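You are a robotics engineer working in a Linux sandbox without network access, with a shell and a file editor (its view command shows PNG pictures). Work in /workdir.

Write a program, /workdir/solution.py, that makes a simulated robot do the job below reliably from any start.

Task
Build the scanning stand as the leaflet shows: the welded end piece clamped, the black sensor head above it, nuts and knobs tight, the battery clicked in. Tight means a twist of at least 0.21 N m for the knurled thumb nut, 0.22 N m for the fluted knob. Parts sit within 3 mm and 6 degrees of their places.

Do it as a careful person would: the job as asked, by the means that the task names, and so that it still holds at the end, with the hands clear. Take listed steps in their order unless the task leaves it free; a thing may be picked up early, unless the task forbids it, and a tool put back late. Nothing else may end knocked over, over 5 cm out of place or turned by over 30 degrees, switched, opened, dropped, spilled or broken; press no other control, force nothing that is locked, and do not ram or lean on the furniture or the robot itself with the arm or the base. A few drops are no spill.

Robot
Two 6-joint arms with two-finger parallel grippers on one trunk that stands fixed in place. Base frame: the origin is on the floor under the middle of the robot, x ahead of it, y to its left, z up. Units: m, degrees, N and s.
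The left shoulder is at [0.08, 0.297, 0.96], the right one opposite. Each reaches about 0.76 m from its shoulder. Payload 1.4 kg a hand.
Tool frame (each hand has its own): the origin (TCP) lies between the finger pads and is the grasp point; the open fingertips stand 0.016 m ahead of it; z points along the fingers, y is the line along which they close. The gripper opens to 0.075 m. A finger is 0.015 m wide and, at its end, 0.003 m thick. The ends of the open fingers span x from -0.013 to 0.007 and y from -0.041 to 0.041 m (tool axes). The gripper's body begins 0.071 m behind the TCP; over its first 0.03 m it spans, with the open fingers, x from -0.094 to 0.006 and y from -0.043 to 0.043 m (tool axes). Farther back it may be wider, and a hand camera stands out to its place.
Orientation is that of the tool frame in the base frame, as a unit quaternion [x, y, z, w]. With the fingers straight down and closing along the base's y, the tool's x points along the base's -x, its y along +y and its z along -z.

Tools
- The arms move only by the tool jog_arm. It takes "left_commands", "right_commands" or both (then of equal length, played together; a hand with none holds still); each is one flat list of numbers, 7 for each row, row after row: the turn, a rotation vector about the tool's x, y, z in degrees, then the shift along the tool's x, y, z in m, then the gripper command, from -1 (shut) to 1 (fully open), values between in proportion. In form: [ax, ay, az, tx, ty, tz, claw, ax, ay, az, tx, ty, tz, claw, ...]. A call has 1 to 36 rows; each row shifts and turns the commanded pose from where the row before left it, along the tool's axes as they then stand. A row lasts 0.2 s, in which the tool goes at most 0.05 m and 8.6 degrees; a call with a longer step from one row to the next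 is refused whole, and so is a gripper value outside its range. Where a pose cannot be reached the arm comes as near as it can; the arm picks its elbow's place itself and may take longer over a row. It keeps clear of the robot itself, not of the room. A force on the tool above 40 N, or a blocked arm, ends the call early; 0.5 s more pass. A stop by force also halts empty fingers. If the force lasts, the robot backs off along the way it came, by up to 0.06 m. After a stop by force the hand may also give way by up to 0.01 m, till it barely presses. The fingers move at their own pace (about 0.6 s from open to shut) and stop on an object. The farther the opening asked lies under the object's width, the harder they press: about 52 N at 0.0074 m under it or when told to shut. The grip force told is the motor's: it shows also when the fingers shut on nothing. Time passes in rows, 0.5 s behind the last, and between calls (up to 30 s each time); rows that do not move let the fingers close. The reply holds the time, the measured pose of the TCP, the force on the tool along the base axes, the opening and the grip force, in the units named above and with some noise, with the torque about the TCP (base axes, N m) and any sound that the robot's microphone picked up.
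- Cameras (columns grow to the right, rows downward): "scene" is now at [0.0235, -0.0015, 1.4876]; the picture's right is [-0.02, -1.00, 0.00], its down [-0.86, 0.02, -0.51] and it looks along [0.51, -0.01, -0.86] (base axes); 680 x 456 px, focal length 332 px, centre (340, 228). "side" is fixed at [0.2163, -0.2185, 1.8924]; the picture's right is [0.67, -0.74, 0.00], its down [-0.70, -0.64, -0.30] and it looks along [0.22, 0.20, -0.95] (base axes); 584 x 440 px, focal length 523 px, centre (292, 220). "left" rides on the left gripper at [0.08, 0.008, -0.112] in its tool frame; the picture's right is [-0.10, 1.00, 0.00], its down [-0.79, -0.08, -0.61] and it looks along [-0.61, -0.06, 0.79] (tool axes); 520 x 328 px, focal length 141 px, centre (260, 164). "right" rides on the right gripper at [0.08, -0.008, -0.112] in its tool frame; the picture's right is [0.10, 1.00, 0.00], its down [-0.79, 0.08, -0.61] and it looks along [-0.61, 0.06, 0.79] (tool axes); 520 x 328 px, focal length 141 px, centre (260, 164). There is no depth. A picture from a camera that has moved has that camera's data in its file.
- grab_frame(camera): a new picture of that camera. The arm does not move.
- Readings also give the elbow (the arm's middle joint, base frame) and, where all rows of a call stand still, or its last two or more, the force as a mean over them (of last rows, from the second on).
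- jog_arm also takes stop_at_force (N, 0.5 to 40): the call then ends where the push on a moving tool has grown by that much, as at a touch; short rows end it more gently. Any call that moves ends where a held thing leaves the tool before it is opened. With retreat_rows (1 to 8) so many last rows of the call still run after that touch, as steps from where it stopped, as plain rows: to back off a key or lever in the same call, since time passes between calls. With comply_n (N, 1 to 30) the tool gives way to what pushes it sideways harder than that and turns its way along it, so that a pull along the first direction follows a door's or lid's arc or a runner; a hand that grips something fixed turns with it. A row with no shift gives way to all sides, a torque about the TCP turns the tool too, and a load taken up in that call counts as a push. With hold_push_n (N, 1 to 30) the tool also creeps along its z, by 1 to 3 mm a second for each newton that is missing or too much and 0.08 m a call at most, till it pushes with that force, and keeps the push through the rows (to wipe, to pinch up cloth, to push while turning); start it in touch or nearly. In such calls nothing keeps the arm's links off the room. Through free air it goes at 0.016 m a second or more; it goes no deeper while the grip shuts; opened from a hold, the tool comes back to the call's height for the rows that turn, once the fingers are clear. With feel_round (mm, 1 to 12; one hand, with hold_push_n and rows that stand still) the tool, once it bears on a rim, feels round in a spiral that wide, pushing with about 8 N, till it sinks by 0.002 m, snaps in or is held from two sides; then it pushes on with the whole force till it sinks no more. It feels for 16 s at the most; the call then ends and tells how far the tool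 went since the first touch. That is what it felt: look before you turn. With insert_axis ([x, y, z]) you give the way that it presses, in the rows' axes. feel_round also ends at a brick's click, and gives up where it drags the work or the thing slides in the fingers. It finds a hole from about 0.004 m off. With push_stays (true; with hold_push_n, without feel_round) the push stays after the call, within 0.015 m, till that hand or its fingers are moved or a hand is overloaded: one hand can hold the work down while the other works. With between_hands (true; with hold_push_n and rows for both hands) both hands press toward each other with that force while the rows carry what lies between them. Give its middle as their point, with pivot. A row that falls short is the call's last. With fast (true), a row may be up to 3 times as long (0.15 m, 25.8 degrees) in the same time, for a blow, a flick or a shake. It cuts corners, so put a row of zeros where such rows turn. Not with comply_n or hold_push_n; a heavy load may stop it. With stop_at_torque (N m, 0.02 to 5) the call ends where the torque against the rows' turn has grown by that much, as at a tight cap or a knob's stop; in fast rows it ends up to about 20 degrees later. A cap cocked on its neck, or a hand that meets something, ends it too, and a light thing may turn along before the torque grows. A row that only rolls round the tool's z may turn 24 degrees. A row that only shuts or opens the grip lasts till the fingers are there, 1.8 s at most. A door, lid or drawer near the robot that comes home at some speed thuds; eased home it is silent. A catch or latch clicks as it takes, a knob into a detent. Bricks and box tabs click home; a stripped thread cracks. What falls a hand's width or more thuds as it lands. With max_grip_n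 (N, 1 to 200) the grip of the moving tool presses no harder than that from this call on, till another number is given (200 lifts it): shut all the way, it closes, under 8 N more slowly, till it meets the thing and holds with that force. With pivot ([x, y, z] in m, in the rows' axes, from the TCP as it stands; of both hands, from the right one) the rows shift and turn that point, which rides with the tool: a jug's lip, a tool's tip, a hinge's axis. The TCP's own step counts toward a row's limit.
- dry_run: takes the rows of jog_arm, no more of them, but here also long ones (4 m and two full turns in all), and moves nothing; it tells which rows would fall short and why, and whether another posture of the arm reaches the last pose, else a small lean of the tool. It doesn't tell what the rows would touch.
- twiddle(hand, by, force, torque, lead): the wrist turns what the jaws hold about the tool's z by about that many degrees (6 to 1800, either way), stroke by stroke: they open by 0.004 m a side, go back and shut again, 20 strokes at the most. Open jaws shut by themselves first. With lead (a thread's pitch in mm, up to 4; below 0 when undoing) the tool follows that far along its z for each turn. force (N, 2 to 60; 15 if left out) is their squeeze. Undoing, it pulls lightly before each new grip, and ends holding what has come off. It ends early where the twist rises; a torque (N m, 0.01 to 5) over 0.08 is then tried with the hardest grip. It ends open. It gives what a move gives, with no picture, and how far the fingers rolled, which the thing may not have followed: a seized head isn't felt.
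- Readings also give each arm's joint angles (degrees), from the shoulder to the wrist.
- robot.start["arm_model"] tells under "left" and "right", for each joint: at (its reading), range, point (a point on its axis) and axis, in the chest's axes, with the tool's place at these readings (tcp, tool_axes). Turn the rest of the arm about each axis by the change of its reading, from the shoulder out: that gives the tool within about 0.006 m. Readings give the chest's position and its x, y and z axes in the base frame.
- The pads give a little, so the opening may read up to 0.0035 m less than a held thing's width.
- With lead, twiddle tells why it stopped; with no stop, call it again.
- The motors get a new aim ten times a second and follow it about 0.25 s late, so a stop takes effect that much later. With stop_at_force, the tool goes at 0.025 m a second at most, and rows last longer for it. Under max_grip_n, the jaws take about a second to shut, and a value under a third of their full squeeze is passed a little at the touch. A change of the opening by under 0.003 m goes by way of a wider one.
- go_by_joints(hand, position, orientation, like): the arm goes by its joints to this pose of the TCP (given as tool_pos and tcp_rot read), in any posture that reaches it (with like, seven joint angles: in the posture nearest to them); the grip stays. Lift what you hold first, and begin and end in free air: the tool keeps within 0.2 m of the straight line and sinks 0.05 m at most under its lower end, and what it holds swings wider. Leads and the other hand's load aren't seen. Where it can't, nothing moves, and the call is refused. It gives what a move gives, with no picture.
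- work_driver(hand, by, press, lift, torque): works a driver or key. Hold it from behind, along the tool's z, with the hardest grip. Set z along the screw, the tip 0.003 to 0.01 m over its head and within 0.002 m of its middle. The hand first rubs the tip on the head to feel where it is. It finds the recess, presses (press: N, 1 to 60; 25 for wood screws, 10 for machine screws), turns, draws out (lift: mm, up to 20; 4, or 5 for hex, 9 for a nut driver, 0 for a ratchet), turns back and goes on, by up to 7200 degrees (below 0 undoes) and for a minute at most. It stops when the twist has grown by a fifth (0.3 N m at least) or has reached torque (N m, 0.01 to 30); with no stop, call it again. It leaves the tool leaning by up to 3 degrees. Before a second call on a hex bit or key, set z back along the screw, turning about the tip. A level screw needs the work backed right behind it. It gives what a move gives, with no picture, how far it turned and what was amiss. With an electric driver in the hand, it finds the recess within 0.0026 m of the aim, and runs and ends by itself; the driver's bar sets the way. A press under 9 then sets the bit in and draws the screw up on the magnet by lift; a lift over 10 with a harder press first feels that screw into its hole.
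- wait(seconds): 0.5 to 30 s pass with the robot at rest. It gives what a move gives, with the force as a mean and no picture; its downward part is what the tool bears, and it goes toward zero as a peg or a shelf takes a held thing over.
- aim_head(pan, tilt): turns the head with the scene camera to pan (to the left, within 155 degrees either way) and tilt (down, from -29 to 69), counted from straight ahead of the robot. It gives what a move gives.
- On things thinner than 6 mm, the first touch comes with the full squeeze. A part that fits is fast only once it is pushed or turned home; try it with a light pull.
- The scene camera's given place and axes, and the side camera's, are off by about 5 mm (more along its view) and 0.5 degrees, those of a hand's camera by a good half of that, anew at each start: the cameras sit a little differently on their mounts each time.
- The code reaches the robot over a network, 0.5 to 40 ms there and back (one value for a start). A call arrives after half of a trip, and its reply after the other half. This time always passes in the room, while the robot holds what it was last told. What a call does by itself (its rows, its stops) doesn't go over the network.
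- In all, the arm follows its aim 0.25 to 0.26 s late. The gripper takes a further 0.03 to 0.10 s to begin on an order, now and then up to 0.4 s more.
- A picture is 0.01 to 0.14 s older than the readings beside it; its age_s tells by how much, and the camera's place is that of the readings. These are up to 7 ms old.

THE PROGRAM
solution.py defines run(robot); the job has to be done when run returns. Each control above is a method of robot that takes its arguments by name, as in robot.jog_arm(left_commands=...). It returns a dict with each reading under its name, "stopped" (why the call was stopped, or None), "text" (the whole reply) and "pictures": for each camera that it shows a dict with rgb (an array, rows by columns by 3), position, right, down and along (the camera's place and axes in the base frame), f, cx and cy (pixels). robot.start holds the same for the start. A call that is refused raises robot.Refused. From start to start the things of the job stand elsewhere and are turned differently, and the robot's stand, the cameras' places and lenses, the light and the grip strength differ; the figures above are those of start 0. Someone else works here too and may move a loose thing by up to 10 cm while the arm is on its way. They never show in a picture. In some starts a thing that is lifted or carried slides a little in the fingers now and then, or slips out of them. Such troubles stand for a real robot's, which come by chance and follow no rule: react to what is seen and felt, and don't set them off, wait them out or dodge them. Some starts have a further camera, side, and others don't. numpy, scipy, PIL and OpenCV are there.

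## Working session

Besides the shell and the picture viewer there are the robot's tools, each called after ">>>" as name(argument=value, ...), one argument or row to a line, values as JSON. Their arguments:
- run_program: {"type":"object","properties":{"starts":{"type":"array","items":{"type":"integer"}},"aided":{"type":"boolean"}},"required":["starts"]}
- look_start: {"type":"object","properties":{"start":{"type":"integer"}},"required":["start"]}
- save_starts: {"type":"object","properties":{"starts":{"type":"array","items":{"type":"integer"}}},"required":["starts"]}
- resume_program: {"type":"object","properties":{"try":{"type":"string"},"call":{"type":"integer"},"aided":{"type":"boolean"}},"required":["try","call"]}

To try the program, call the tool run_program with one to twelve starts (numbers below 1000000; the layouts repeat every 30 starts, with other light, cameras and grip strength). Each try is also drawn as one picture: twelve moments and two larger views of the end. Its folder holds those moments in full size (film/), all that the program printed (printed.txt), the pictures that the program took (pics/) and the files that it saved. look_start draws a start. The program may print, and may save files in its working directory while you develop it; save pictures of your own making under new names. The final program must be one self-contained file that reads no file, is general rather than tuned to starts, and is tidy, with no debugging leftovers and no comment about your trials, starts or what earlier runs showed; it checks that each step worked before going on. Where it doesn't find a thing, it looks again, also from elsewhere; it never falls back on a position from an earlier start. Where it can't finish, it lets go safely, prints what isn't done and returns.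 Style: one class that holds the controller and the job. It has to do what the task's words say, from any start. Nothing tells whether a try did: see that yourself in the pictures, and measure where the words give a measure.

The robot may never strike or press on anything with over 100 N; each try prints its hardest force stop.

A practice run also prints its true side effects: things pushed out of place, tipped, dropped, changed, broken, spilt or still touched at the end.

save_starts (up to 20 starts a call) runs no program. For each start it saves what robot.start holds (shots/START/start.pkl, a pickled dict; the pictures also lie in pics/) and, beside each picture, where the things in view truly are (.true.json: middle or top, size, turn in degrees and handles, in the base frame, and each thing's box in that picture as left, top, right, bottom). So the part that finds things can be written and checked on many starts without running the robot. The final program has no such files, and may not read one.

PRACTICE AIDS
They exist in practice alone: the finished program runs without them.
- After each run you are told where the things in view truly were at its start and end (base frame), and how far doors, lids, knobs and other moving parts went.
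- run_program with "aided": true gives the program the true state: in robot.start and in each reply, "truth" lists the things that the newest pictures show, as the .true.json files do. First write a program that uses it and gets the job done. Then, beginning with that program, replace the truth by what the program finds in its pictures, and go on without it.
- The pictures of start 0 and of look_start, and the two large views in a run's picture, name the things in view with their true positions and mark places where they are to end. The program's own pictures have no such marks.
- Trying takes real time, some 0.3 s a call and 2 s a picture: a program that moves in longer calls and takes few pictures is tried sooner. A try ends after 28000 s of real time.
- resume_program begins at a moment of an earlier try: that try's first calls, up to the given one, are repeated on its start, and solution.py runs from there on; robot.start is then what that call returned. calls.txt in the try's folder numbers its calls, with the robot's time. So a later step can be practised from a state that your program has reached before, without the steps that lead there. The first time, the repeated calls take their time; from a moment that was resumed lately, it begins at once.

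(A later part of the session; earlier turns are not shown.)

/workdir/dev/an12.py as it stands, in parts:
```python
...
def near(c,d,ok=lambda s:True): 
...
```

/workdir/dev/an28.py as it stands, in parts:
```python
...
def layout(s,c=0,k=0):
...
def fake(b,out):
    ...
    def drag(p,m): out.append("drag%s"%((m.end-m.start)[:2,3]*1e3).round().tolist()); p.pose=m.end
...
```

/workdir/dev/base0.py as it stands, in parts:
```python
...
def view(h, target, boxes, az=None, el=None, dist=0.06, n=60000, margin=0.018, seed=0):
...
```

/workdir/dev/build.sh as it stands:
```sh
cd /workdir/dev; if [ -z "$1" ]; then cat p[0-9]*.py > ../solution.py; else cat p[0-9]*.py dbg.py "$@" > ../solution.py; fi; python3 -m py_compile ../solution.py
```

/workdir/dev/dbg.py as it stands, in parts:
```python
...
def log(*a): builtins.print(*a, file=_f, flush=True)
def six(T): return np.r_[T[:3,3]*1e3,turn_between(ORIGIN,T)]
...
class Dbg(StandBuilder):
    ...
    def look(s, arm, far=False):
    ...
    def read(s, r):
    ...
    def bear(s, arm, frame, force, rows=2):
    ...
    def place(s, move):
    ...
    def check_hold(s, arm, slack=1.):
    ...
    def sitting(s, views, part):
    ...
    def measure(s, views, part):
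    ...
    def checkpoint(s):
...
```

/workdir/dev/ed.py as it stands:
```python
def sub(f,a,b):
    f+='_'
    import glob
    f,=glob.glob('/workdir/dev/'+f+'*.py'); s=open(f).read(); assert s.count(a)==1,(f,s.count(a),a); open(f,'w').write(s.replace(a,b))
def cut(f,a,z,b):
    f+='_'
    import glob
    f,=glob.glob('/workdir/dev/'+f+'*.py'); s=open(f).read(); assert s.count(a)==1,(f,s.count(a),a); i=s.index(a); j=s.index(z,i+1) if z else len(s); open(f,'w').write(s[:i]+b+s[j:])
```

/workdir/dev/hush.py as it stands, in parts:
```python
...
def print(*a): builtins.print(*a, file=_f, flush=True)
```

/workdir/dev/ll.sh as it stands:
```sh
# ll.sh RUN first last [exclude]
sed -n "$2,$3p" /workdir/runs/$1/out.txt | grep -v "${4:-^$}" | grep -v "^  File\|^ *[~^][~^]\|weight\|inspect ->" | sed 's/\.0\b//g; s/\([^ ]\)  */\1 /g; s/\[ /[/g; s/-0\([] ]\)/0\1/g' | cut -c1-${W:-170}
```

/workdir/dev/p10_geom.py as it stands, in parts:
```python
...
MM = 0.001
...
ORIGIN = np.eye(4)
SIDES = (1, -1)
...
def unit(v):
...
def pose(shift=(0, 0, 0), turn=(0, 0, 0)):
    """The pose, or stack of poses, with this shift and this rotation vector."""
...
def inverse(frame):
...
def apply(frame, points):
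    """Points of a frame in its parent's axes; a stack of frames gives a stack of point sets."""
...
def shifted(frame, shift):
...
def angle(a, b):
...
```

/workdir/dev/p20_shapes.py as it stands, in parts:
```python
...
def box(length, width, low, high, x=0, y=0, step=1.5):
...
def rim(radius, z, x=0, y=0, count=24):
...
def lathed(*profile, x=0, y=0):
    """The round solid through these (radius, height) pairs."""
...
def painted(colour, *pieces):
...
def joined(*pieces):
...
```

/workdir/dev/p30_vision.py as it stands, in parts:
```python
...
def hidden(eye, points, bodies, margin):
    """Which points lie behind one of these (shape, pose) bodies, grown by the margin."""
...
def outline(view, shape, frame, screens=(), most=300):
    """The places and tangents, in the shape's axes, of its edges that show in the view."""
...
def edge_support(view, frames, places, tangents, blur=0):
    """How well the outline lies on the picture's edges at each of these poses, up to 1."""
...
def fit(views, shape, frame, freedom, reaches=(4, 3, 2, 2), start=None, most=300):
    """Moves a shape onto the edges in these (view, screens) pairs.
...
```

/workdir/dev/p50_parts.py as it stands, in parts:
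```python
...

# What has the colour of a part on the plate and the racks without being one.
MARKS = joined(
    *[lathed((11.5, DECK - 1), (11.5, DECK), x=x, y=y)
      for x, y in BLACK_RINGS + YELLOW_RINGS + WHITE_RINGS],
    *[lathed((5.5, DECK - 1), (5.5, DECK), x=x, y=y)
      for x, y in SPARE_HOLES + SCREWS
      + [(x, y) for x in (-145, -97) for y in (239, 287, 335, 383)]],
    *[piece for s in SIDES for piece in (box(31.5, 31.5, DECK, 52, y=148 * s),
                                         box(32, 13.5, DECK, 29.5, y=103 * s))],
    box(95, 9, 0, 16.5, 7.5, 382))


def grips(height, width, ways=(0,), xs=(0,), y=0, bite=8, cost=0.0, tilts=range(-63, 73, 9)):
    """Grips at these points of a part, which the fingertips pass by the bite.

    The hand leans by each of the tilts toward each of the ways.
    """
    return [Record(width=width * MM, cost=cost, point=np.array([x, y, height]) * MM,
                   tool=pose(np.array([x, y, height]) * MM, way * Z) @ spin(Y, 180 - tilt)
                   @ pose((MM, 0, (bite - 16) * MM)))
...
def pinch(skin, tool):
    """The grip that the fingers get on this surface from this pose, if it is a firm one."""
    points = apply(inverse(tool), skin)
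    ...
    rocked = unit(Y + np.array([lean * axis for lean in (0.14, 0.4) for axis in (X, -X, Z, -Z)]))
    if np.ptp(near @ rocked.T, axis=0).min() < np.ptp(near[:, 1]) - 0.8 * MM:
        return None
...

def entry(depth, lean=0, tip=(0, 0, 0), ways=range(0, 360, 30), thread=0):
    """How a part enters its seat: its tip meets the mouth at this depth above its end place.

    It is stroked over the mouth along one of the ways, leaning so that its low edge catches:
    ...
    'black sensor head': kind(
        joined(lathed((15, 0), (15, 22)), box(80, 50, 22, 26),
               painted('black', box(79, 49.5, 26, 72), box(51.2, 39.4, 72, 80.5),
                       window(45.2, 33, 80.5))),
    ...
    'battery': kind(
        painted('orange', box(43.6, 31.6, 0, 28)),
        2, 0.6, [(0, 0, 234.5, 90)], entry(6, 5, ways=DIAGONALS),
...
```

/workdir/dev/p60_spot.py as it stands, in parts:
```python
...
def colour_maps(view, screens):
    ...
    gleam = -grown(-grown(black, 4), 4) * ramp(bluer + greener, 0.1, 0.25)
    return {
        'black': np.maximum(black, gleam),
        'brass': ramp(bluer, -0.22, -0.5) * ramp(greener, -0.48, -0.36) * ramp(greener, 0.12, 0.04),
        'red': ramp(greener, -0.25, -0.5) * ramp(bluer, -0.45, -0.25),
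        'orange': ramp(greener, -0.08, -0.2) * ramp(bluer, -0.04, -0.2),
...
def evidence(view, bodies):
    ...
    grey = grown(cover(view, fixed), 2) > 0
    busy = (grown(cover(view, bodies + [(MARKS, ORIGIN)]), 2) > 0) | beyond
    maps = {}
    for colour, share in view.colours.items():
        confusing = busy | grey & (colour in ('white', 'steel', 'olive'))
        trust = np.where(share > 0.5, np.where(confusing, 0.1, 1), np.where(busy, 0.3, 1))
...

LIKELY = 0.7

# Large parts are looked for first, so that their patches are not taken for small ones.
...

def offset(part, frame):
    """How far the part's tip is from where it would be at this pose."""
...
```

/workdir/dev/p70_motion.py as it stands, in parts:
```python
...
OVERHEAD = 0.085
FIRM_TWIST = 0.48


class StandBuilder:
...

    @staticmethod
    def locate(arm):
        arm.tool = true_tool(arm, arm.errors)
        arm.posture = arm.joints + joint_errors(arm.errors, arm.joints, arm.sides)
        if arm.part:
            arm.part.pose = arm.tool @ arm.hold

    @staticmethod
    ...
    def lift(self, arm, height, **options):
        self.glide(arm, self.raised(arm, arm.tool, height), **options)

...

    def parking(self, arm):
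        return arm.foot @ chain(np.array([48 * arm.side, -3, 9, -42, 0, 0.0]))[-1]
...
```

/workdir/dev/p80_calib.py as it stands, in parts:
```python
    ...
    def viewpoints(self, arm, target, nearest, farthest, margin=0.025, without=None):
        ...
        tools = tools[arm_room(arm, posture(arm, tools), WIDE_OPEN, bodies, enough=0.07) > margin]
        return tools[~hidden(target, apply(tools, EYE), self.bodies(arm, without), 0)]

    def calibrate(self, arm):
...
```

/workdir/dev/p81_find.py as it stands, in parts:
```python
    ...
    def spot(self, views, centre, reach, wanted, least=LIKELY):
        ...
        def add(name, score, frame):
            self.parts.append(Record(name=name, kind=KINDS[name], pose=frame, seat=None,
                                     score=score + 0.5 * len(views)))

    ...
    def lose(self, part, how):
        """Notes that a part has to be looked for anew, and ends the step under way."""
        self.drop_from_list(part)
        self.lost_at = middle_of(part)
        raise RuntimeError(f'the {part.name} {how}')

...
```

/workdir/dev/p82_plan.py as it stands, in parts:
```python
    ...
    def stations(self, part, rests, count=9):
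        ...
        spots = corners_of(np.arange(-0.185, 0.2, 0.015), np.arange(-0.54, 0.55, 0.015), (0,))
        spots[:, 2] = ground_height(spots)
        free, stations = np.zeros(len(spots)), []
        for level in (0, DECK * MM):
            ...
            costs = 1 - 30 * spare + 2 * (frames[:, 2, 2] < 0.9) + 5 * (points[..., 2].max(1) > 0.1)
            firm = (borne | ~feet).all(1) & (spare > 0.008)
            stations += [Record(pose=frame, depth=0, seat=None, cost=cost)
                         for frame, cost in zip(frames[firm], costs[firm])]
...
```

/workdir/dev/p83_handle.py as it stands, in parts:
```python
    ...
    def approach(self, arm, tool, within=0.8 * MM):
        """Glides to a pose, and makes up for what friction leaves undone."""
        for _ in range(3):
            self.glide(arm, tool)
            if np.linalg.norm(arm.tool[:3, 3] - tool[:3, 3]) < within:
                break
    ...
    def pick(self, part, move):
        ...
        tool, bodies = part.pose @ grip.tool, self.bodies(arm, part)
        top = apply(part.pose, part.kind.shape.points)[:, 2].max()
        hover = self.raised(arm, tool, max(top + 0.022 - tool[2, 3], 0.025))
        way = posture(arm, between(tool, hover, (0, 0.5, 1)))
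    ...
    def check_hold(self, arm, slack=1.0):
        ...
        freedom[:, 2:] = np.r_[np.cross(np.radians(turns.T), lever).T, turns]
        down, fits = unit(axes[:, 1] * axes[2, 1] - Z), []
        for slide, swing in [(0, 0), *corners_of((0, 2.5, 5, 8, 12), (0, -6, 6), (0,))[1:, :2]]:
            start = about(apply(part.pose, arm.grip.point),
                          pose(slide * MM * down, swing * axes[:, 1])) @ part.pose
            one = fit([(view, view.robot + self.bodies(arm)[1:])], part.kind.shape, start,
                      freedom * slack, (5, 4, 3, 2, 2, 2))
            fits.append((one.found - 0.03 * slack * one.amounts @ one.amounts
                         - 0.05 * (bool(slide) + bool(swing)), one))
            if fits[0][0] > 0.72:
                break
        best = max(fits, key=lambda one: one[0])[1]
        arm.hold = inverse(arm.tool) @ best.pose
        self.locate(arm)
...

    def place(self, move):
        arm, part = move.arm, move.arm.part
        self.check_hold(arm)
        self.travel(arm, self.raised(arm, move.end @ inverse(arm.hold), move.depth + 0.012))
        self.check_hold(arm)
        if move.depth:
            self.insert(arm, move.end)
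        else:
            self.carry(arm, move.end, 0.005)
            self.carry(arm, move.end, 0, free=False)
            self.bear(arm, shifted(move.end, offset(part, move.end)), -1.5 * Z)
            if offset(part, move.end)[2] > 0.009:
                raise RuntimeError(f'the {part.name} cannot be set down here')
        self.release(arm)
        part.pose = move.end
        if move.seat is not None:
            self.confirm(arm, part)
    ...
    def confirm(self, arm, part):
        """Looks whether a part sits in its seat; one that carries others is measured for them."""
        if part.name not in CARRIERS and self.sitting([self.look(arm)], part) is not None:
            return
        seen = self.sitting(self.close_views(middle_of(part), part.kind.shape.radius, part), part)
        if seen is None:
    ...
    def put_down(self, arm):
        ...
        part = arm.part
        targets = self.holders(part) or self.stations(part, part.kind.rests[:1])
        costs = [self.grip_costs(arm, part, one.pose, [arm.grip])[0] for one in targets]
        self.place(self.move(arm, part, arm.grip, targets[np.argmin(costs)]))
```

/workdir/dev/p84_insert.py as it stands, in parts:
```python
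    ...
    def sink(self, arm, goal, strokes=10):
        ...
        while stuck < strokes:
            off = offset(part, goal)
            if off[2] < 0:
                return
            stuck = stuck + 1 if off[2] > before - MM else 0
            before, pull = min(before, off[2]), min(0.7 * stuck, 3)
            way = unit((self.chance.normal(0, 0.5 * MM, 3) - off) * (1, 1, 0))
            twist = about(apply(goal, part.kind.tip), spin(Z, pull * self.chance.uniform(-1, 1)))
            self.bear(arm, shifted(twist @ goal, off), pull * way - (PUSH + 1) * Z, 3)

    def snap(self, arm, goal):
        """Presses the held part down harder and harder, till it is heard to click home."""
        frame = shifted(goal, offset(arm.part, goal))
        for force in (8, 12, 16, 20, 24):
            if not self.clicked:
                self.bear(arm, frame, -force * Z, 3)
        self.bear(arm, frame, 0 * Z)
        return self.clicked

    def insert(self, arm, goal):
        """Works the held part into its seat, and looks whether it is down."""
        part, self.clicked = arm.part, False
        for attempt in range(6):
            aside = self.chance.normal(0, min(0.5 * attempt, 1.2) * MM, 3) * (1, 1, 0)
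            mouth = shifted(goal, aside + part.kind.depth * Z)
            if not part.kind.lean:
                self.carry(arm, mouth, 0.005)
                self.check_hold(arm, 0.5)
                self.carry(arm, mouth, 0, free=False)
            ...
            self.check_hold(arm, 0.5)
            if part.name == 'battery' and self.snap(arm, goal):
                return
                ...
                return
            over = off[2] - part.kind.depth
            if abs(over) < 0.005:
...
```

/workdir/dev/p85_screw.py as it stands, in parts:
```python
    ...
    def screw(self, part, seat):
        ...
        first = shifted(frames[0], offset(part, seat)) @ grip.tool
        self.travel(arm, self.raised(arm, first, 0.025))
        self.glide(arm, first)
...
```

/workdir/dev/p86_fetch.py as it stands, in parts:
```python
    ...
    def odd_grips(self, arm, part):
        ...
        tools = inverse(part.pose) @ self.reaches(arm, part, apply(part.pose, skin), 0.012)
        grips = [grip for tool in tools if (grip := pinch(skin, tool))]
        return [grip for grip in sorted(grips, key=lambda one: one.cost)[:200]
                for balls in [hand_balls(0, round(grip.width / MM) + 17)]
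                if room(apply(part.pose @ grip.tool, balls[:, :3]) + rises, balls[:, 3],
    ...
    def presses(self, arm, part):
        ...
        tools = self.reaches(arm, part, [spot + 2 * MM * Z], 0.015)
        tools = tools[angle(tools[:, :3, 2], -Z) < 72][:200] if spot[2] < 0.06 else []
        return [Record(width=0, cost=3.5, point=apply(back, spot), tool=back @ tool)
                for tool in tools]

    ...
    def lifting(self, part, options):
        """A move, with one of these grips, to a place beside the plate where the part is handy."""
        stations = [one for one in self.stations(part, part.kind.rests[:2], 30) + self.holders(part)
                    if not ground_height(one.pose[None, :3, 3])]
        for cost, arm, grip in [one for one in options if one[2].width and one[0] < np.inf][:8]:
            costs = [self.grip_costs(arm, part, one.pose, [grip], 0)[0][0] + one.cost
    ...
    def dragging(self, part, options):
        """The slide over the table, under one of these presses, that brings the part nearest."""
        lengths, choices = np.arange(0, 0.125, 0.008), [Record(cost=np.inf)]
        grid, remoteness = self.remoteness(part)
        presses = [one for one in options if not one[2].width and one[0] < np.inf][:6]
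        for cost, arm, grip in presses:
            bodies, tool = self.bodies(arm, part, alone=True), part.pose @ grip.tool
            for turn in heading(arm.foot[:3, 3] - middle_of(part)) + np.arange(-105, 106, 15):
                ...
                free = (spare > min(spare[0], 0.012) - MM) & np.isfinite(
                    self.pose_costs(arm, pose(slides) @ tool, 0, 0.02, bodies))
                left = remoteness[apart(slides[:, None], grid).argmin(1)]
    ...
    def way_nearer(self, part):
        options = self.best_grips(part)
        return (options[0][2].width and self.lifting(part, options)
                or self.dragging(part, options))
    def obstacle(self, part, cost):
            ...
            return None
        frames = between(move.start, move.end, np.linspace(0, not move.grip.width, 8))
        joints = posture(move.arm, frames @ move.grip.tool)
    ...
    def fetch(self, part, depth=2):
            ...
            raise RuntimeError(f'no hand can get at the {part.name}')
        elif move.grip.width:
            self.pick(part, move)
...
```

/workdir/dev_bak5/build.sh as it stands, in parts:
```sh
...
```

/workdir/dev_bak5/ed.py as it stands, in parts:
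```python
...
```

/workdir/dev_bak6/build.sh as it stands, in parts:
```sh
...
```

```bash
cd /workdir/dev; grep -h "sitting.*False" /workdir/runs/0{28,30}*/out.txt | cut -c1-170; grep -h -B3 "heard: snap" /workdir/runs/02*/out.txt | cut -c1-100; W=120 sh ll.sh 030_start13 560 755 " b \[\|look#" | head -70
```

```text
    sitting square post False score 1.09 found 0.96/226 [-2.9  0.1 -0.7  0.1  1.8 -0.6] true-mine [ 0.0  0.0 -0.5] yaw -90.0
    sitting black sensor head False score 0.73 found 0.65/381 [ 3.6  0.0 -0.7  0.1 -3.1 -0.3] true-mine [-0.4 -0.1 -7.0] yaw -90.0
    sitting black sensor head False score 0.87 found 0.72/378 [ 4.4 -0.4 -2.4 -0.1 -2.8  0.1] true-mine [-0.4 -1.1 -7.0] yaw -90.0
    sitting sensor bridge False score -0.41 found 0.37/555 [-0.2  1.5  4.3 -0.4  0.4  1.4] true-mine [  39.0  -39.0 -142.0] yaw -87.0
    sitting black sensor head False score -0.37 found 0.34/471 [-3.2 -0.8 -4.2 -0.5  4.1  2.9] true-mine [ -58.0  -57.0 -145.0] yaw -107.0
    sitting fluted knob False score -0.14 found 0.70/54 [ 0.3 -1.7 -0.4 -0.5  0.3 -0.0] 
    sitting fluted knob False score -0.75 found 0.27/204 [ 1.5 -0.4 -1.9 -0.1  0.6  0.0] 
    sitting sensor bridge False score -0.78 found 0.33/554 [ 0.2 -0.7  2.6 -1.6 -1.5  1.0] true-mine [ -80.0  -39.0 -152.0] yaw -101.0
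    sitting black sensor head False score -0.30 found 0.41/445 [-1.3  0.7  1.9  0.1  0.6  0.7] true-mine [ 156.0  -99.0 -182.0] yaw 88.0
    sitting fluted knob False score -0.10 found 0.43/69 [-0.2 -0.6 -0.7 -0.1 -0.2  0.0] 
    sitting fluted knob False score -0.61 found 0.30/200 [ 0.0  0.6 -0.2 -0.1 -0.2 -0.0] 
    sitting rest button False score -0.09 found 0.33/46 [-1.4 -1.3  0.6  0.1 -0.0 -0.0] true-mine [-7.0 -3.0 10.1] yaw 43.0
    sitting strap clamp False score 0.00 found 1.00/10 [ 0.5  0.2  0.2 -0.0 -0.1 -0.3] true-mine [-0.0  0.0  0.5] yaw 90.0
    sitting fluted knob False score -0.47 found 0.21/114 [ 0.5 -0.6 -1.9 -1.3  0.3 -0.0] 
    sitting fluted knob False score -0.30 found 0.34/200 [-0.7  1.3 -1.5  1.5  1.9  0.0] 
    snap n371 t528 right [  0.4   0.1 239.5   0.0  -0.0 -89.8]
      b [-0.0 -0.0 -8.0] > [-3.3  0.5  0.9  0.6  0.3  0.1] 5.5
      b [ -0.0  -0.0 -12.0] > [-3.5 -0.1 -1.1  0.3  0.6  0.2] 7.4
      !! n374 None | heard: snap
--
      b [-0.2 -2.1 -3.5] > [-0.4 -1.0  0.2 -0.7 -0.0 -0.2] 3.4
      b [ 0.1  2.8 -3.5] > [ 0.9  4.8  0.6  1.0 -0.3 -1.0] 5.7
      b [-0.6 -2.9 -3.5] > [-0.2 -1.6  0.2 -0.6 -0.1 -1.5] 2.2
      !! n407 None | heard: snap
  plan n591 t919 strap clamp target[0 -81 22 0 0 90] seat 0
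    plan -> left grip[-5.8 0 29.7 -179.4 0 14.1] -> [-65 -124.8 16 -16.5 16.5 88.9] seat None c0 q[-46.5 59.1 -26.2 -54.
  pick n591 t919 strap clamp left grip[-5.8 0 29.7 -179.4 0 14.1] -> [-65 -124.8 16 -16.5 16.5 88.9] seat None c0 q[-46.
    track -> found 0.95/152 amt [0.3 0.3 -0.5 0.1 0 0]
    track -> found 0.92/144 amt [0.4 0 -0.4 0 0 -0.1]
  place n599 t933 gap 21.4 force [0.3 0.2 -4.5] hold err [-0.3 0 -0.2 0 -0.2 0]
  hold found 0.91/103 amt [-0.1 -0.3 0 -0.2 0.1] > [110.1 354.2 10.3 -0.6 -1.1 106.2] -4.5
  hold found 0.92/103 amt [-0.1 0 0.1 0 -0.1] > [-1.9 -0.9 15.2 0.1 0 -0.1] 0.8
  release n606 t945 left
  inspect n609 t948 strap clamp
    measured strap clamp [-63.3 -124 15.9 -18.3 16.9 88.4] 2.5 true-mine [-0.5 -0.1 -0.3] yaw -90
  plan n617 t969 strap clamp target[0 -81 22 0 0 90] seat 0
    plan -> right grip[-11.4 0 29.3 0 162 0] -> [0 -81 22 0 0 90] seat 0 c0 q[24.8 50.9 -14.4 -43.3 16.7 64.4]
  pick n617 t969 strap clamp right grip[-11.4 0 29.3 0 162 0] -> [0 -81 22 0 0 90] seat 0 c0 q[24.8 50.9 -14.4 -43.3 16.
    track -> found 0.87/181 amt [0 0.3 -1.3 -0.3 0.1 0.1]
    track -> found 0.85/184 amt [-0.1 0.1 -0.7 -0.4 0.3 0]
  place n625 t980 gap 21.4 force [0 1.2 -3.5] hold err [-1.1 0 -1.4 0 0 0]
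  hold found 0.86/143 amt [0.8 0.5 -0.2 0.6 -0.1] > [-65.4 -36.2 20.9 -24 -0.2 0] -3.5
  hold found 0.90/144 amt [0 0.1 -0.1 0.5 -0.2] > [0.3 1.2 38.2 -1.2 -0.1 0.1] 1.1
  insert n629 t983 right [0 -81 22 0 0 90]
    hook n629 t983 right [0 -81 47 0 0 90]
      hold found 0.87/145 amt [0 -0.2 -0.2 0.1 -0.1] > [-2.7 -0.2 29.5 -0.2 -8.1 -0.2] 1.1
      hook -> True
    sink n637 t991 right [0 -81 22 0 0 90]
    hold found 0.84/87 amt [0.2 0.5 -0.1 0 0.1] > [-0.8 2 -1.2 -0.6 -0.2 0.2] 4
  release n642 t995 right
  confirm n645 t998 right strap clamp
    sitting strap clamp True score 1.09 found 0.85/130 [-0.2 0.8 -1.2 -0.1 0 -0.4] true-mine [0 0 0.5] yaw -90
CHECKPOINT 647 real 902 cpu 129
fit_part n647 t1000 strap clamp 1
  inspect n647 t1000 strap clamp
    measured strap clamp [7.8 365.6 0 1.3 -0.1 39.5] 2.4 true-mine [-0.8 -0.3 0.6] yaw -140
  plan n655 t1016 strap clamp target[0 81 22 0 0 -90] seat 1
    plan -> left grip[-9 0 35 0 180 0] -> [-63.1 109.5 16 20.6 13.8 -111.1] seat None c0 q[-42.2 49.3 -3.4 -37.4 18.9 -6
  pick n655 t1016 strap clamp left grip[-9 0 35 0 180 0] -> [-63.1 109.5 16 20.6 13.8 -111.1] seat None c0 q[-42.2 49.3 
    track -> found 0.93/183 amt [-0.2 0 -0.2 0.1 -0.3 0.1]
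    track -> found 0.88/185 amt [0.3 -0.7 0.1 0 -0.3 0]
  place n664 t1028 gap 21.4 force [-1.9 0.3 -2.7] hold err [-0.4 0 -1.1 0 -0.1 0]
  hold found 0.91/139 amt [0.3 0.1 0.1 -0.1 0.1] > [69 253.8 15.4 -16.3 -24.9 149.4] -2.7
  hold found 0.93/139 amt [0 -0.3 0.2 0 0] > [-0.5 -2.6 12.7 -0.2 0.2 0.1] -0.2
  release n671 t1041 left
  inspect n674 t1044 strap clamp
    measured strap clamp [-63.5 110.3 15.9 21.7 14.3 -110.7] 2.3 true-mine [-0.5 -0.6 -0.4] yaw 67
  plan n680 t1052 strap clamp target[0 81 22 0 0 -90] seat 1
    plan -> left grip[-12.5 0 28.7 0 153 0] -> [-63.1 109.5 16 20.6 13.8 -111.1] seat None c0 q[-31.4 40.6 5.8 -46.1 -6.
  pick n680 t1052 strap clamp left grip[-12.5 0 28.7 0 153 0] -> [-63.1 109.5 16 20.6 13.8 -111.1] seat None c0 q[-31.4 
    track -> found 0.94/177 amt [-0.2 -0.1 -0.8 0 0.2 -0.3]
    track -> found 0.94/175 amt [-0.1 -0.1 -0.1 0.1 0.1 0]
  place n689 t1068 gap 21.4 force [0.2 0.3 -4] hold err [-0.4 0 -0.6 0 -0.2 0]
  hold found 0.90/141 amt [0.2 -0.2 -0.2 -0.1 0] > [-1.6 0.4 33.5 0.7 -0.3 -0.6] -4
  hold found 0.96/139 amt [0 0 -0.1 0 0.1] > [-0.5 0.7 13.4 0.2 0 0.1] 0.8
  release n696 t1074 left
  inspect n699 t1078 strap clamp
    measured strap clamp [-63.5 109.9 15.7 21.3 14.3 -111.1] 2.3 true-mine [0.4 -0.2 -0.2] yaw 67
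  plan n705 t1085 strap clamp target[0 81 22 0 0 -90] seat 1
    plan -> left grip[-12.5 0 28.7 0 153 0] -> [-63.1 109.5 16 20.6 13.8 -111.1] seat None c0 q[-31.4 40.6 6 -46.3 -6.6 
  pick n705 t1085 strap clamp left grip[-12.5 0 28.7 0 153 0] -> [-63.1 109.5 16 20.6 13.8 -111.1] seat None c0 q[-31.4 
    track -> found 0.99/177 amt [-0.1 -0.2 -0.7 -0.1 -0.1 -0.1]
    track -> found 0.90/173 amt [-0.1 -0.1 -0.2 -0.1 0.1 0.1]
  place n713 t1097 gap 21.4 force [-2.2 1.7 -3.8] hold err [-0.2 0 -2.4 0 -0.1 0]
  hold found 0.86/139 amt [-0.4 0.3 -0.1 0 0.1] > [-1.6 0.1 32.8 0.9 0.3 -0.1] -3.8
  hold found 0.86/140 amt [0 0 -0.2 0.1 0.1] > [-1.3 1.1 10.9 0.1 0.3 0.1] 0.3
  release n720 t1102 left
  inspect n723 t1106 strap clamp
    measured strap clamp [-62.8 110.3 15.7 21.6 14 -111.1] 2.3 true-mine [-0.2 0.3 -0.2] yaw 67
  plan n729 t1114 strap clamp target[0 81 22 0 0 -90] seat 1
    plan -> left grip[-12.5 0 28.7 0 153 0] -> [-63.1 109.5 16 20.6 13.8 -111.1] seat None c0 q[-31.4 40.6 5.8 -46.2 -6.
  pick n729 t1114 strap clamp left grip[-12.5 0 28.7 0 153 0] -> [-63.1 109.5 16 20.6 13.8 -111.1] seat None c0 q[-31.4 
    track -> found 0.92/179 amt [-0.2 -0.2 -0.8 0.1 -0.1 -0.2]
    track -> found 0.90/176 amt [0 0.1 -0.1 0.2 0.1 0]
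```

```bash
cd /workdir/dev; rm -rf ../dev_bak7; mkdir ../dev_bak7; cp p*.py dbg.py ../dev_bak7/; cat > /tmp/e.py <<'E'
from ed import *
cut('p50','# What has the colour of a part','\n\ndef grips','''# What has the colour of a part on the plate and the racks without being one.
DARK_MARKS = joined(
    *[lathed((11.5, DECK - 1), (11.5, DECK), x=x, y=y) for x, y in BLACK_RINGS],
    *[lathed((5.5, DECK - 1), (5.5, DECK), x=x, y=y)
      for x, y in YELLOW_RINGS + WHITE_RINGS + SPARE_HOLES + SCREWS
      + [(x, y) for x in (-145, -97) for y in (239, 287, 335, 383)]],
    *[piece for s in SIDES for piece in (box(31.5, 31.5, DECK, 52, y=148 * s),
                                         box(32, 13.5, DECK, 29.5, y=103 * s))],
    box(95, 9, 0, 16.5, 7.5, 382))
YELLOW_MARKS, WHITE_MARKS = (
    joined(*[lathed((11.5, DECK - 1), (11.5, DECK), x=x, y=y) for x, y in rings])
    for rings in (YELLOW_RINGS, WHITE_RINGS))
MARKS = {'black': [DARK_MARKS], 'olive': [DARK_MARKS], 'brass': [YELLOW_MARKS],
         'orange': [YELLOW_MARKS], 'white': [WHITE_MARKS]}
''')
sub('p50','''box(80, 50, 22, 26),
               painted('black', box(79, 49.5, 26, 72), box(51.2, 39.4, 72, 80.5),''','''box(80, 49.5, 22, 31),
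               painted('black', box(78, 49, 31, 73), box(51.2, 38.7, 73, 80.5),''')
sub('p50','box(43.6, 31.6, 0, 28)','box(43.6, 31.3, 0.3, 27.3)')
sub('p60','''    return {
        'black': np.maximum(black, gleam),
        'brass': ramp(bluer, -0.22, -0.5) * ramp(greener, -0.48, -0.36) * ramp(greener, 0.12, 0.04),
''','''    brass = ramp(bluer, -0.22, -0.5) * ramp(greener, -0.48, -0.36) * ramp(greener, 0.12, 0.04)
    return {
        'black': np.maximum(black, gleam),
        'brass': np.maximum(brass, -grown(-grown(brass, 3), 3) * ramp(light, 0.1, 0.3)),
''')
cut('p60','    busy = (grown(cover(view, bodies + [(MARKS','        confusing =','''    taken = (grown(cover(view, bodies), 2) > 0) | beyond
    maps = {}
    for colour, share in view.colours.items():
        marks = [(shape, ORIGIN) for shape in MARKS.get(colour, ())]
        busy = taken | (grown(cover(view, marks), 2) > 0)
''')
# reach
cut('p70','    @staticmethod\n    def raised','    def parking','''    @staticmethod
    def stretched(arm, tool, shift):
        """This tool pose shifted by so much, or as far as the arm gets."""
        tools = pose(np.outer(np.linspace(0, 1, 13), shift)) @ tool
        return tools[np.cumprod(leeway(arm, posture(arm, tools[1:])) > -1.5).sum()]

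''')
sub('p70','self.raised(arm, arm.tool, height)','self.stretched(arm, arm.tool, height * Z)')
sub('p83','self.raised(arm, tool, max(top + 0.022 - tool[2, 3], 0.025))','self.stretched(arm, tool, max(top + 0.022 - tool[2, 3], 0.025) * Z)')
sub('p83','''        self.travel(arm, self.raised(arm, move.end @ inverse(arm.hold), move.depth + 0.012))
''','''        tool = move.end @ inverse(arm.hold)
        self.travel(arm, self.stretched(arm, tool, (move.depth + 0.012) * Z))
''')
sub('p85','self.raised(arm, first, 0.025)','self.stretched(arm, first, 0.025 * Z)')
sub('p83','''        for _ in range(3):
            self.glide(arm, tool)
''','''        outward = 0.004 * unit((tool - arm.foot)[:3, 3] * (1, 1, 0))
        tool = self.stretched(arm, shifted(tool, -outward), outward)
        for _ in range(3):
            self.glide(arm, tool)
''')
# viewpoints
sub('p80','''        return tools[~hidden(target, apply(tools, EYE), self.bodies(arm, without), 0)]
''','''        seen = sum(~hidden(spot, apply(tools, EYE), self.bodies(arm, without), 0)
                   for spot in target + rim(12, 5, count=4) * MM)
        return tools[seen >= min(seen.max(initial=0), 3)]
''')
# slides
cut('p83','        down, fits = unit','        arm.hold = inverse(arm.tool) @ best.pose','''        down, fits = unit(axes[:, 1] * axes[2, 1] - Z), []
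        shape, screens = part.kind.shape, view.robot + self.bodies(arm)[1:]
        for slide in np.arange(0, min(0.32 * shape.radius, 0.025), 0.003):
            one = fit([(view, screens)], shape, shifted(part.pose, slide * down), freedom * slack,
                      (5, 4, 3, 2, 2, 2))
            edges = outline(view, shape, one.pose, screens)
            support = edge_support(view, one.pose, *edges) if len(edges[0]) else 0
            fits.append((one.count * (one.found + support - 1) - slack * one.amounts @ one.amounts
                         - 8 * (slide > 0), one))
        best = max(fits, key=lambda one: one[0])[1]
''')
cut('p83','        targets = self.holders(part) or self.stations(part, part.kind.rests[:1])\n        costs',None,'''        targets = self.holders(part) + self.stations(part, part.kind.rests[:2])
        grip = Record(**{**vars(arm.grip), 'tool': inverse(arm.hold)})
        costs = [self.grip_costs(arm, part, one.pose, [grip])[0][0] + one.cost
                 + self.chance.uniform(0, 2) for one in targets]
        self.place(self.move(arm, part, grip, targets[np.argmin(costs)]))

''')
sub('p83','''        if part.name not in CARRIERS and self.sitting([self.look(arm)], part) is not None:
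            return
''','''        if part.name == 'battery' and self.clicked:
            return
        if part.name not in CARRIERS and self.sitting([self.look(arm)], part) is not None:
            return
''')
# inspect: last pose as a guess of its own
sub('p81','''        self.drop_from_list(part)
        self.renew(views, middle, 0.06)
''','''        score, frame = settled(self.shots(views, part), part.kind, part.pose)
        if score > FAMILIAR and apply(frame, part.kind.shape.points)[:, 2].min() > 0.006:
            part.pose = frame
            self.measure(views, part)
            return part
        self.drop_from_list(part)
        self.renew(views, middle, 0.06)
''')
sub('p60','LIKELY = 0.7\n','LIKELY, FAMILIAR = 0.7, 0.8\n')
# stations
sub('p82','''        spots[:, 2] = ground_height(spots)
''','''        spots += self.chance.uniform(-0.007, 0.007, 3)
        spots[:, 2] = ground_height(spots)
''')
sub('p82','''            firm = (borne | ~feet).all(1) & (spare > 0.008)
''','''            new = np.abs(points - apply(part.pose, shape.points)).max((1, 2)) > 0.015
            firm = (borne | ~feet).all(1) & (spare > 0.008) & new
''')
# inserting
cut('p84','    def snap','    def insert','''    def snap(self, arm, goal):
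        """Presses the held part down harder and harder, rocking it, till it clicks home."""
        frame = shifted(goal, offset(arm.part, goal))
        for force in range(8, 25, 2):
            rock = pose(turn=self.chance.uniform(-1, 1, 3) * (force - 8) / 5)
            if not self.clicked:
                self.bear(arm, frame @ rock, self.chance.uniform(-1, 1, 3) - force * Z, 3)
        self.bear(arm, frame, 0 * Z)

    def level(self, arm, goal):
        """Lets the held part settle in the mouth of its seat, and grips it anew."""
        self.open_to(arm, arm.gap + 0.007)
        self.open_to(arm, 0)
        arm.hold = inverse(arm.tool) @ shifted(goal, 0.002 * Z)
        self.locate(arm)
        self.check_hold(arm)

''')
cut('p84',"            if part.name == 'battery' and self.snap","            over = off[2]",'''            off = offset(part, goal)
            sight = unit(middle_of(part) - apply(arm.tool, EYE))
            height = off[2] - sight[2] * (off[:2] @ sight[:2]) / (sight[:2] @ sight[:2] + 0.3)
            centred = apart(off, 0) < 0.0065
            if part.name == 'battery':
                if centred:
                    self.snap(arm, goal)
                if centred and not self.clicked and height < 0.005:
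                    self.level(arm, goal)
                    self.snap(arm, goal)
                if self.clicked:
                    return
            elif centred and height < max(0.0025, min(attempt, 2) * part.kind.depth / 4):
                self.bear(arm, shifted(goal, off), -8 * Z, 3)
                return
''')
E
PYTHONPATH=. python3 /tmp/e.py; grep -n "raised\|MARKS" p*.py | grep -v "^p50"; python3 - <<'E'
import re,glob,numpy as np
# lateral offsets at accepted insertions
R=[]
for f in glob.glob('/workdir/runs/030*/out.txt')+glob.glob('/workdir/runs/028*/out.txt'):
    t=open(f).read()
    for m in re.finditer(r'hold found[^\n]*> \[([^\]]*)\][^\n]*\n *b \[[^\n]*-8.0\][^\n]*\n *release[^\n]*\n(?:[^\n]*\n){1,3}? *confirm n\d+ t\d+ \w+ ([^\n]*)',t):
        o=np.array(m[1].split(),float); R.append((round(np.hypot(*o[:2]),1),m[2][-6:],f.split('/')[3]))
R.sort(reverse=True); print(len(R),R[:14])
E
```

```text
p60_spot.py:67:        marks = [(shape, ORIGIN) for shape in MARKS.get(colour, ())]
114 [(np.float64(40.9), 'bridge', '028_start9'), (np.float64(31.4), 'r head', '028_start12'), (np.float64(26.6), 'e post', '028_start12'), (np.float64(17.3), 'bridge', '028_start12'), (np.float64(15.9), 'd knob', '028_start12'), (np.float64(15.2), 'd knob', '028_start9'), (np.float64(14.5), 'r head', '028_start9'), (np.float64(12.3), 'd knob', '030_start9'), (np.float64(8.2), 'button', '030_start10'), (np.float64(5.1), 'r head', '030_start12'), (np.float64(4.5), 'bridge', '030_start15'), (np.float64(4.3), 'd knob', '030_start12'), (np.float64(4.2), 'r head', '030_start9'), (np.float64(3.8), 'button', '028_start21')]
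```

```bash
cd /workdir/dev; cat > /tmp/e.py <<'E'
from ed import *
cut('p81','        score, frame = settled(self.shots(views, part), part.kind, part.pose)\n        if score > FAM','        self.drop_from_list(part)\n        self.renew','''        if part.berthed and self.shows(views, part) > 0.45:
            self.measure(views, part)
            return part
''')
sub('p60','LIKELY, FAMILIAR = 0.7, 0.8\n','LIKELY = 0.7\n')
sub('p81','''                                     score=score + 0.5 * len(views)))''','''                                     berthed=False, score=score + 0.5 * len(views)))''')
sub('p83','''        if move.depth:
            self.insert(arm, move.end)
        else:
            self.carry(arm, move.end, 0.005)
            self.carry(arm, move.end, 0, free=False)
            self.bear(arm, shifted(move.end, offset(part, move.end)), -1.5 * Z)
            if offset(part, move.end)[2] > 0.009:
                raise RuntimeError(f'the {part.name} cannot be set down here')
        self.release(arm)
        part.pose = move.end
''','''        try:
            (self.insert if move.depth else self.lay_down)(arm, move.end)
            self.release(arm)
        finally:
            if not arm.part:
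                self.drop_from_list(part)
                self.parts.append(part)
                part.pose, part.berthed = move.end, move.depth > 0
''')
sub('p83','''    def place(self, move):
''','''    def lay_down(self, arm, goal):
        self.carry(arm, goal, 0.005)
        self.carry(arm, goal, 0, free=False)
        self.bear(arm, shifted(goal, offset(arm.part, goal)), -1.5 * Z)
        if offset(arm.part, goal)[2] > 0.009:
            raise RuntimeError(f'the {arm.part.name} cannot be set down here')

    def place(self, move):
        """Ends a move; a part that slips out at its goal is looked for there first."""
''')
E
PYTHONPATH=. python3 /tmp/e.py; cat > e12.py <<'E'
class Over(BaseException): pass
def run(robot):
    global BENCH
    P=[t['centre'] for t in robot.start.get('truth') or [] if t['name']=='square post']
    BENCH=np.array([round(P[0][0]-.595,2)+.482,round(min(p[1] for p in P)-.286,2),.74]) if P else np.zeros(3); log('bench',BENCH*1e3)
    s=Dbg(robot); fit_part=s.fit_part; rec=s.recover
    def capped(*a):
        if s.robot.t>CAP: raise Over
        s.checkpoint(); fit_part(*a)
    def recover():
        rec()
        if s.robot.t>CAP: raise Over
    s.fit_part=capped; s.recover=recover
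    try:
        s.build()
        log('END',s.robot.t)
    except Over: log('OVER',s.robot.t)
    except Exception: log(traceback.format_exc())
CAP=3500
E
sh build.sh e12.py; cat an48.py; export OMP_NUM_THREADS=1; timeout 500 python3 an48.py | tail -32
```

```text
exec(open('m1.py').read())
def one(run):
    s=int(run.split('t')[-1]); L=readlog(run); l=L[0]; b=mock(l); v=full(l); b.spot([v],.1*X,.64,KINDS)
    T=truths(L[:1],s); miss=[f"{t['name'].split()[-1]}{(t['c'][:2]*1e3).round().astype(int).tolist()}" for t in T if not any(p.name==t['name'] and apart(mid(p),t['c'])<.015 for p in b.parts)]
    full_={n for n in KINDS if sum(t['name']==n for t in T)==len(KINDS[n].seats)}
    bad=[f"{p.name.split()[-1]}{(mid(p)[:2]*1e3).round().astype(int).tolist()}" for p in b.parts if p.name in full_ and not any(p.name==t['name'] and apart(mid(p),t['c'])<.015 for t in T)]
    return f"{run} lack {[n.split()[-1] for n in KINDS if b.lacking(n)]} miss {miss} false {bad}".replace("'",'')
from multiprocessing import Pool
for r in Pool(2).map(one,sys.argv[1:] or [f'027_start{k}' for k in (0,1,10,12,15,19,21,24,27,3,4,9)]+['010_start26','022_start8']):
    if '[] miss [] false []' not in r: print(r)
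027_start0 lack [target] miss [target[-174, 289]] false []
027_start10 lack [nut] miss [nut[167, 314]] false []
027_start12 lack [target, knob] miss [button[55, 276], target[-121, 99]] false [button[205, -354]]
027_start15 lack [pin] miss [pin[62, 271]] false []
027_start19 lack [pin] miss [pin[163, 248]] false []
027_start21 lack [button] miss [button[168, 194]] false []
027_start24 lack [pin] miss [pin[183, 392]] false []
027_start3 lack [button] miss [button[146, 139]] false []
027_start4 lack [clamp] miss [clamp[191, 360]] false []
027_start9 lack [target] miss [target[123, 144]] false []
010_start26 lack [button, pin] miss [button[240, 394], pin[58, 306]] false []
022_start8 lack [pin] miss [pin[160, 375]] false []
```

```bash
cd /workdir/dev; export OMP_NUM_THREADS=1; (timeout 560 python3 an28.py 16 26 0 2 3 4 5 6 7 > /tmp/a 2>&1 & timeout 560 python3 an28.py 17 11 14 18 20 22 23 25 > /tmp/b 2>&1; wait); cat /tmp/a /tmp/b | cut -c1-400
```

```text
16 53s X[316.0, -332.0, 40.0] nsor head
26 23s X[328.0, -279.0, 40.0] nsor head
0 56s pos-l pos-l drag[-98.0, 54.0] cla-l<c2.1 roll-15 b44> cla-l
2 61s EARLY hea-r
3 32s
4 68s but-l but-l but-l drag[-59.0, 104.0] drag[-112.0, 9.0] cla-l
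5 66s drag[-22.0, -85.0] pos-l cla-l<c2.2 roll24 b29> cla-l cla-r nut-r<c2.0 roll2 b42> nut-r
6 87s pos-l drag[-89.0, -35.0] but-l drag[-56.0, 46.0] cla-l<c1.7 roll5 b30> cla-l cla-r
7 52s pos-l cla-l<c1.9 roll-19 b32> cla-r pos-l drag[-115.0, 34.0] cla-l cla-l
17 66s pos-l pos-l nut-l
11 10s
14 31s pos-l but-l but-l
18 42s drag[-9.0, 88.0] nut-l
20 29s
22 62s cla-l<c1.5 roll-2 b86> cla-l drag[23.0, 118.0] nut-l
23 100s cla-l<c2.1 roll6 b90> cla-l drag[-14.0, -20.0] pos-l pos-l cla-l
25 31s cla-l<c2.1 roll1 b125> cla-l cla-l cla-r
```

```bash
cd /workdir/dev; cat > /tmp/e.py <<'E'
from ed import *
sub('p50','''    """The grip that the fingers get on this surface from this pose, if it is a firm one."""''','''    """The grip, if any, that the fingers get on this surface; a skewed one only does to drag."""''')
cut('p50','    if np.ptp(near @ rocked.T','\n\ndef entry','''    skewed = np.ptp(near @ rocked.T, axis=0).min() < np.ptp(near[:, 1]) - 0.8 * MM
    return Record(width=width, point=apply(tool, middle), tool=tool @ pose(middle[1] * Y),
                  cost=1.3 + 2 * skewed + (width - span) / MM + abs(middle[2] - 0.005) / 0.01,
                  firm=not skewed)
''')
sub('p50','''point=np.array([x, y, height]) * MM,
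''','''point=np.array([x, y, height]) * MM, firm=True,
''')
sub('p86','''        grips = [grip for tool in tools if (grip := pinch(skin, tool))]
''','''        grips = [grip for tool in tools
                 if (grip := pinch(skin, tool)) and (grip.firm or top_of(part) > TALL)]
''')
sub('p86','''[:200] if spot[2] < 0.06 else []
        return [Record(width=0, cost=3.5, point=apply(back, spot), tool=back @ tool)
''','''[:200] if top_of(part) < TALL else []
        return [Record(width=0, cost=3.5, point=apply(back, spot), tool=back @ tool, firm=False)
''')
sub('p86','if one[2].width and one[0] < np.inf][:8]','if one[2].firm and one[0] < np.inf][:8]')
sub('p86','''        presses = [one for one in options if not one[2].width and one[0] < np.inf][:6]
        for cost, arm, grip in presses:
''','''        loose = [one for one in options if not one[2].firm and one[0] < np.inf][:6]
        for cost, arm, grip in loose:
''')
sub('p86','self.pose_costs(arm, pose(slides) @ tool, 0, 0.02, bodies))','self.pose_costs(arm, pose(slides) @ tool, grip.width, 0.02, bodies))')
sub('p86','under one of these presses','with one of these grips')
sub('p86','options[0][2].width and','options[0][2].firm and')
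sub('p86','not move.grip.width, 8','not move.grip.firm, 8')
sub('p86','elif move.grip.width:','elif move.grip.firm:')
sub('p60','''def offset(part, frame):''','''def top_of(part):
    return apply(part.pose, part.kind.shape.points)[:, 2].max()


def offset(part, frame):''')
sub('p70','FIRM_TWIST = 0.48\n','FIRM_TWIST = 0.48\nTALL = 0.06\n')
sub('p83','''        top = apply(part.pose, part.kind.shape.points)[:, 2].max()
        hover = self.stretched(arm, tool, max(top + 0.022''','''        hover = self.stretched(arm, tool, max(top_of(part) + 0.022''')
sub('p83','''        top = apply(part.pose, part.kind.shape.points)[:, 2].max()
        self.lift(arm, np.clip(top + 0.022''','''        self.lift(arm, np.clip(top_of(part) + 0.022''')
E
PYTHONPATH=. python3 /tmp/e.py; cat > an55.py <<'E'
from an28 import *
for s in map(int,sys.argv[1:]):
    b=layout(s,0,.003); out=[]; fake(b,out); p=b.loose('black sensor head')[0]
    b.parts=[p]+[Record(name=n,kind=K,pose=F,seat=i) for n,K in list(KINDS.items())[:9] for i,F in enumerate(K.seats)]
    O=b.best_grips(p); O=[o for o in O if o[0]<99]
    print(s,six(p.pose),len(O),sum(o[2].firm for o in O),[(round(c,1),g.firm,round(g.width*1e3),(g.point*1e3).round().tolist(),round(angle(g.tool[:3,1],Y))) for c,a,g in O[:2]], posture(O[0][1],p.pose@O[0][2].tool).round() if O else '')
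    one(b,p,0,out); print('   ',*out)
E
export OMP_NUM_THREADS=1; python3 an55.py 16 46 76 106 17 > /tmp/a 2>&1 & python3 an55.py 26 56 86 116 47; wait; cat /tmp/a
```

```text
26 [ 328.00 -279.00    0.00    0.00    0.00  135.00] 0 0 [] 
    X[328.0, -279.0, 40.0] nsor head
56 [ 328.00 -279.00    0.00    0.00    0.00  135.00] 0 0 [] 
    X[328.0, -279.0, 40.0] nsor head
86 [ 328.00 -279.00    0.00    0.00    0.00  135.00] 0 0 [] 
    X[328.0, -279.0, 40.0] nsor head
116 [ 328.00 -279.00    0.00    0.00    0.00  135.00] 0 0 [] 
    X[328.0, -279.0, 40.0] nsor head
47 [ 276.00 -294.00    0.00   -0.00   -0.00  -99.00] 3 3 [(np.float64(4.8), True, 51, [0.0, 0.0, 82.0], 90), (np.float64(5.1), True, 51, [0.0, 0.0, 82.0], 90)] [ -2.00  66.00 -31.00 -98.00  -6.00  -3.00]
    hea-r
16 [ 316.00 -332.00    0.00    0.00    0.00   32.00] 1 0 [(np.float64(6.3), False, 56, [-26.0, -0.0, 68.0], 23)] [ -6.00  74.00 -43.00 -95.00  12.00  13.00]
    drag[-112.0, 5.0] hea-r
46 [ 316.00 -332.00    0.00    0.00    0.00   32.00] 1 0 [(np.float64(6.3), False, 56, [-26.0, -0.0, 68.0], 23)] [ -6.00  74.00 -44.00 -94.00  12.00  13.00]
    drag[-112.0, 5.0] hea-r
76 [ 316.00 -332.00    0.00    0.00    0.00   32.00] 1 0 [(np.float64(6.3), False, 56, [-26.0, -0.0, 68.0], 23)] [ -6.00  74.00 -43.00 -95.00  12.00  13.00]
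    drag[-112.0, 5.0] hea-r
106 [ 316.00 -332.00    0.00    0.00    0.00   32.00] 1 0 [(np.float64(6.3), False, 56, [-26.0, -0.0, 68.0], 23)] [ -6.00  74.00 -43.00 -95.00  12.00  13.00]
    drag[-112.0, 5.0] hea-r
17 [ 276.00 -294.00    0.00   -0.00   -0.00  -99.00] 2 2 [(np.float64(4.8), True, 51, [0.0, 0.0, 82.0], 90), (np.float64(5.1), True, 51, [0.0, 0.0, 82.0], 90)] [ -2.00  66.00 -31.00 -98.00  -6.00  -3.00]
    hea-r
```

```bash
cd /workdir/dev; rm -f ../v/*; cat > an56.py <<'E'
from an28 import *
for s in map(int,sys.argv[1:]):
    b=layout(s,0,.003); p=b.loose('black sensor head')[0]; arm=b.arms[1]
    b.parts=[p]+[Record(name=n,kind=K,pose=F,seat=i) for n,K in list(KINDS.items())[:9] for i,F in enumerate(K.seats)]
    skin=skin_of(p.kind.shape); T=b.reaches(arm,p,apply(p.pose,skin),.012); print(s,len(skin),len(T),six(b.fixtures[3][1]))
    t0=time.time(); G=[g for t in inverse(p.pose)@T if (g:=pinch(skin,t))]; print(len(G),time.time()-t0,[(round(g.cost,1),round(g.width*1e3),(g.point*1e3).round().tolist()) for g in G[:8]])
    L=inverse(p.pose)@T; sk=np.minimum(angle(L[:,:3,1],Y),angle(L[:,:3,1],-Y)); tip=apply(L,.016*Z)*1e3
    ok=np.abs(tip[:,1])<6
    for lo in (0,10,20,30,40):
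        m=ok&(sk>=lo)&(sk<lo+10); print(lo,m.sum(),np.abs(tip[m,0]).min(initial=99))
E
python3 an56.py 16 26; python3 - <<'E'
import cv2,numpy as np
ims=[cv2.imread(f'/workdir/shots/{s}/pics/000_scene.png')[20:260,300:600] for s in (16,26,17)]
cv2.imwrite('/workdir/v/a.png',cv2.resize(np.hstack(ims),None,fx=1.4,fy=1.4))
E
```

```text
16 24841 634 [164.00 -40.00   0.00   0.26  30.00  -0.98]
7 0.6822724342346191 [(np.float64(4.2), 56, [-25.0, -0.0, 72.0]), (np.float64(4.6), 54, [-29.0, -1.0, 61.0]), (np.float64(3.9), 61, [-32.0, 4.0, 51.0]), (np.float64(4.5), 51, [-11.0, -1.0, 66.0]), (np.float64(3.7), 59, [-30.0, 21.0, 51.0]), (np.float64(4.9), 59, [-21.0, -1.0, 63.0]), (np.float64(4.2), 59, [-25.0, 20.0, 51.0])]
0 0 99.0
10 5 3.7976994820623466
20 14 1.9555173173415146
30 16 2.4407868863401543
40 22 0.8320068974960719
26 24841 463 [204.00  24.00   0.00   2.09  29.95  -7.82]
10 0.5445690155029297 [(np.float64(4.9), 61, [32.0, 10.0, 51.0]), (np.float64(4.6), 56, [33.0, 16.0, 48.0]), (np.float64(4.2), 61, [23.0, 17.0, 51.0]), (np.float64(4.5), 61, [2.0, 21.0, 51.0]), (np.float64(4.2), 60, [30.0, 14.0, 51.0]), (np.float64(4.4), 60, [-16.0, 20.0, 51.0]), (np.float64(3.8), 51, [38.0, -3.0, 47.0]), (np.float64(4.7), 61, [15.0, 21.0, 51.0])]
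0 0 99.0
10 0 99.0
20 0 99.0
30 4 0.4274663618901685
40 11 7.791345797056082
```

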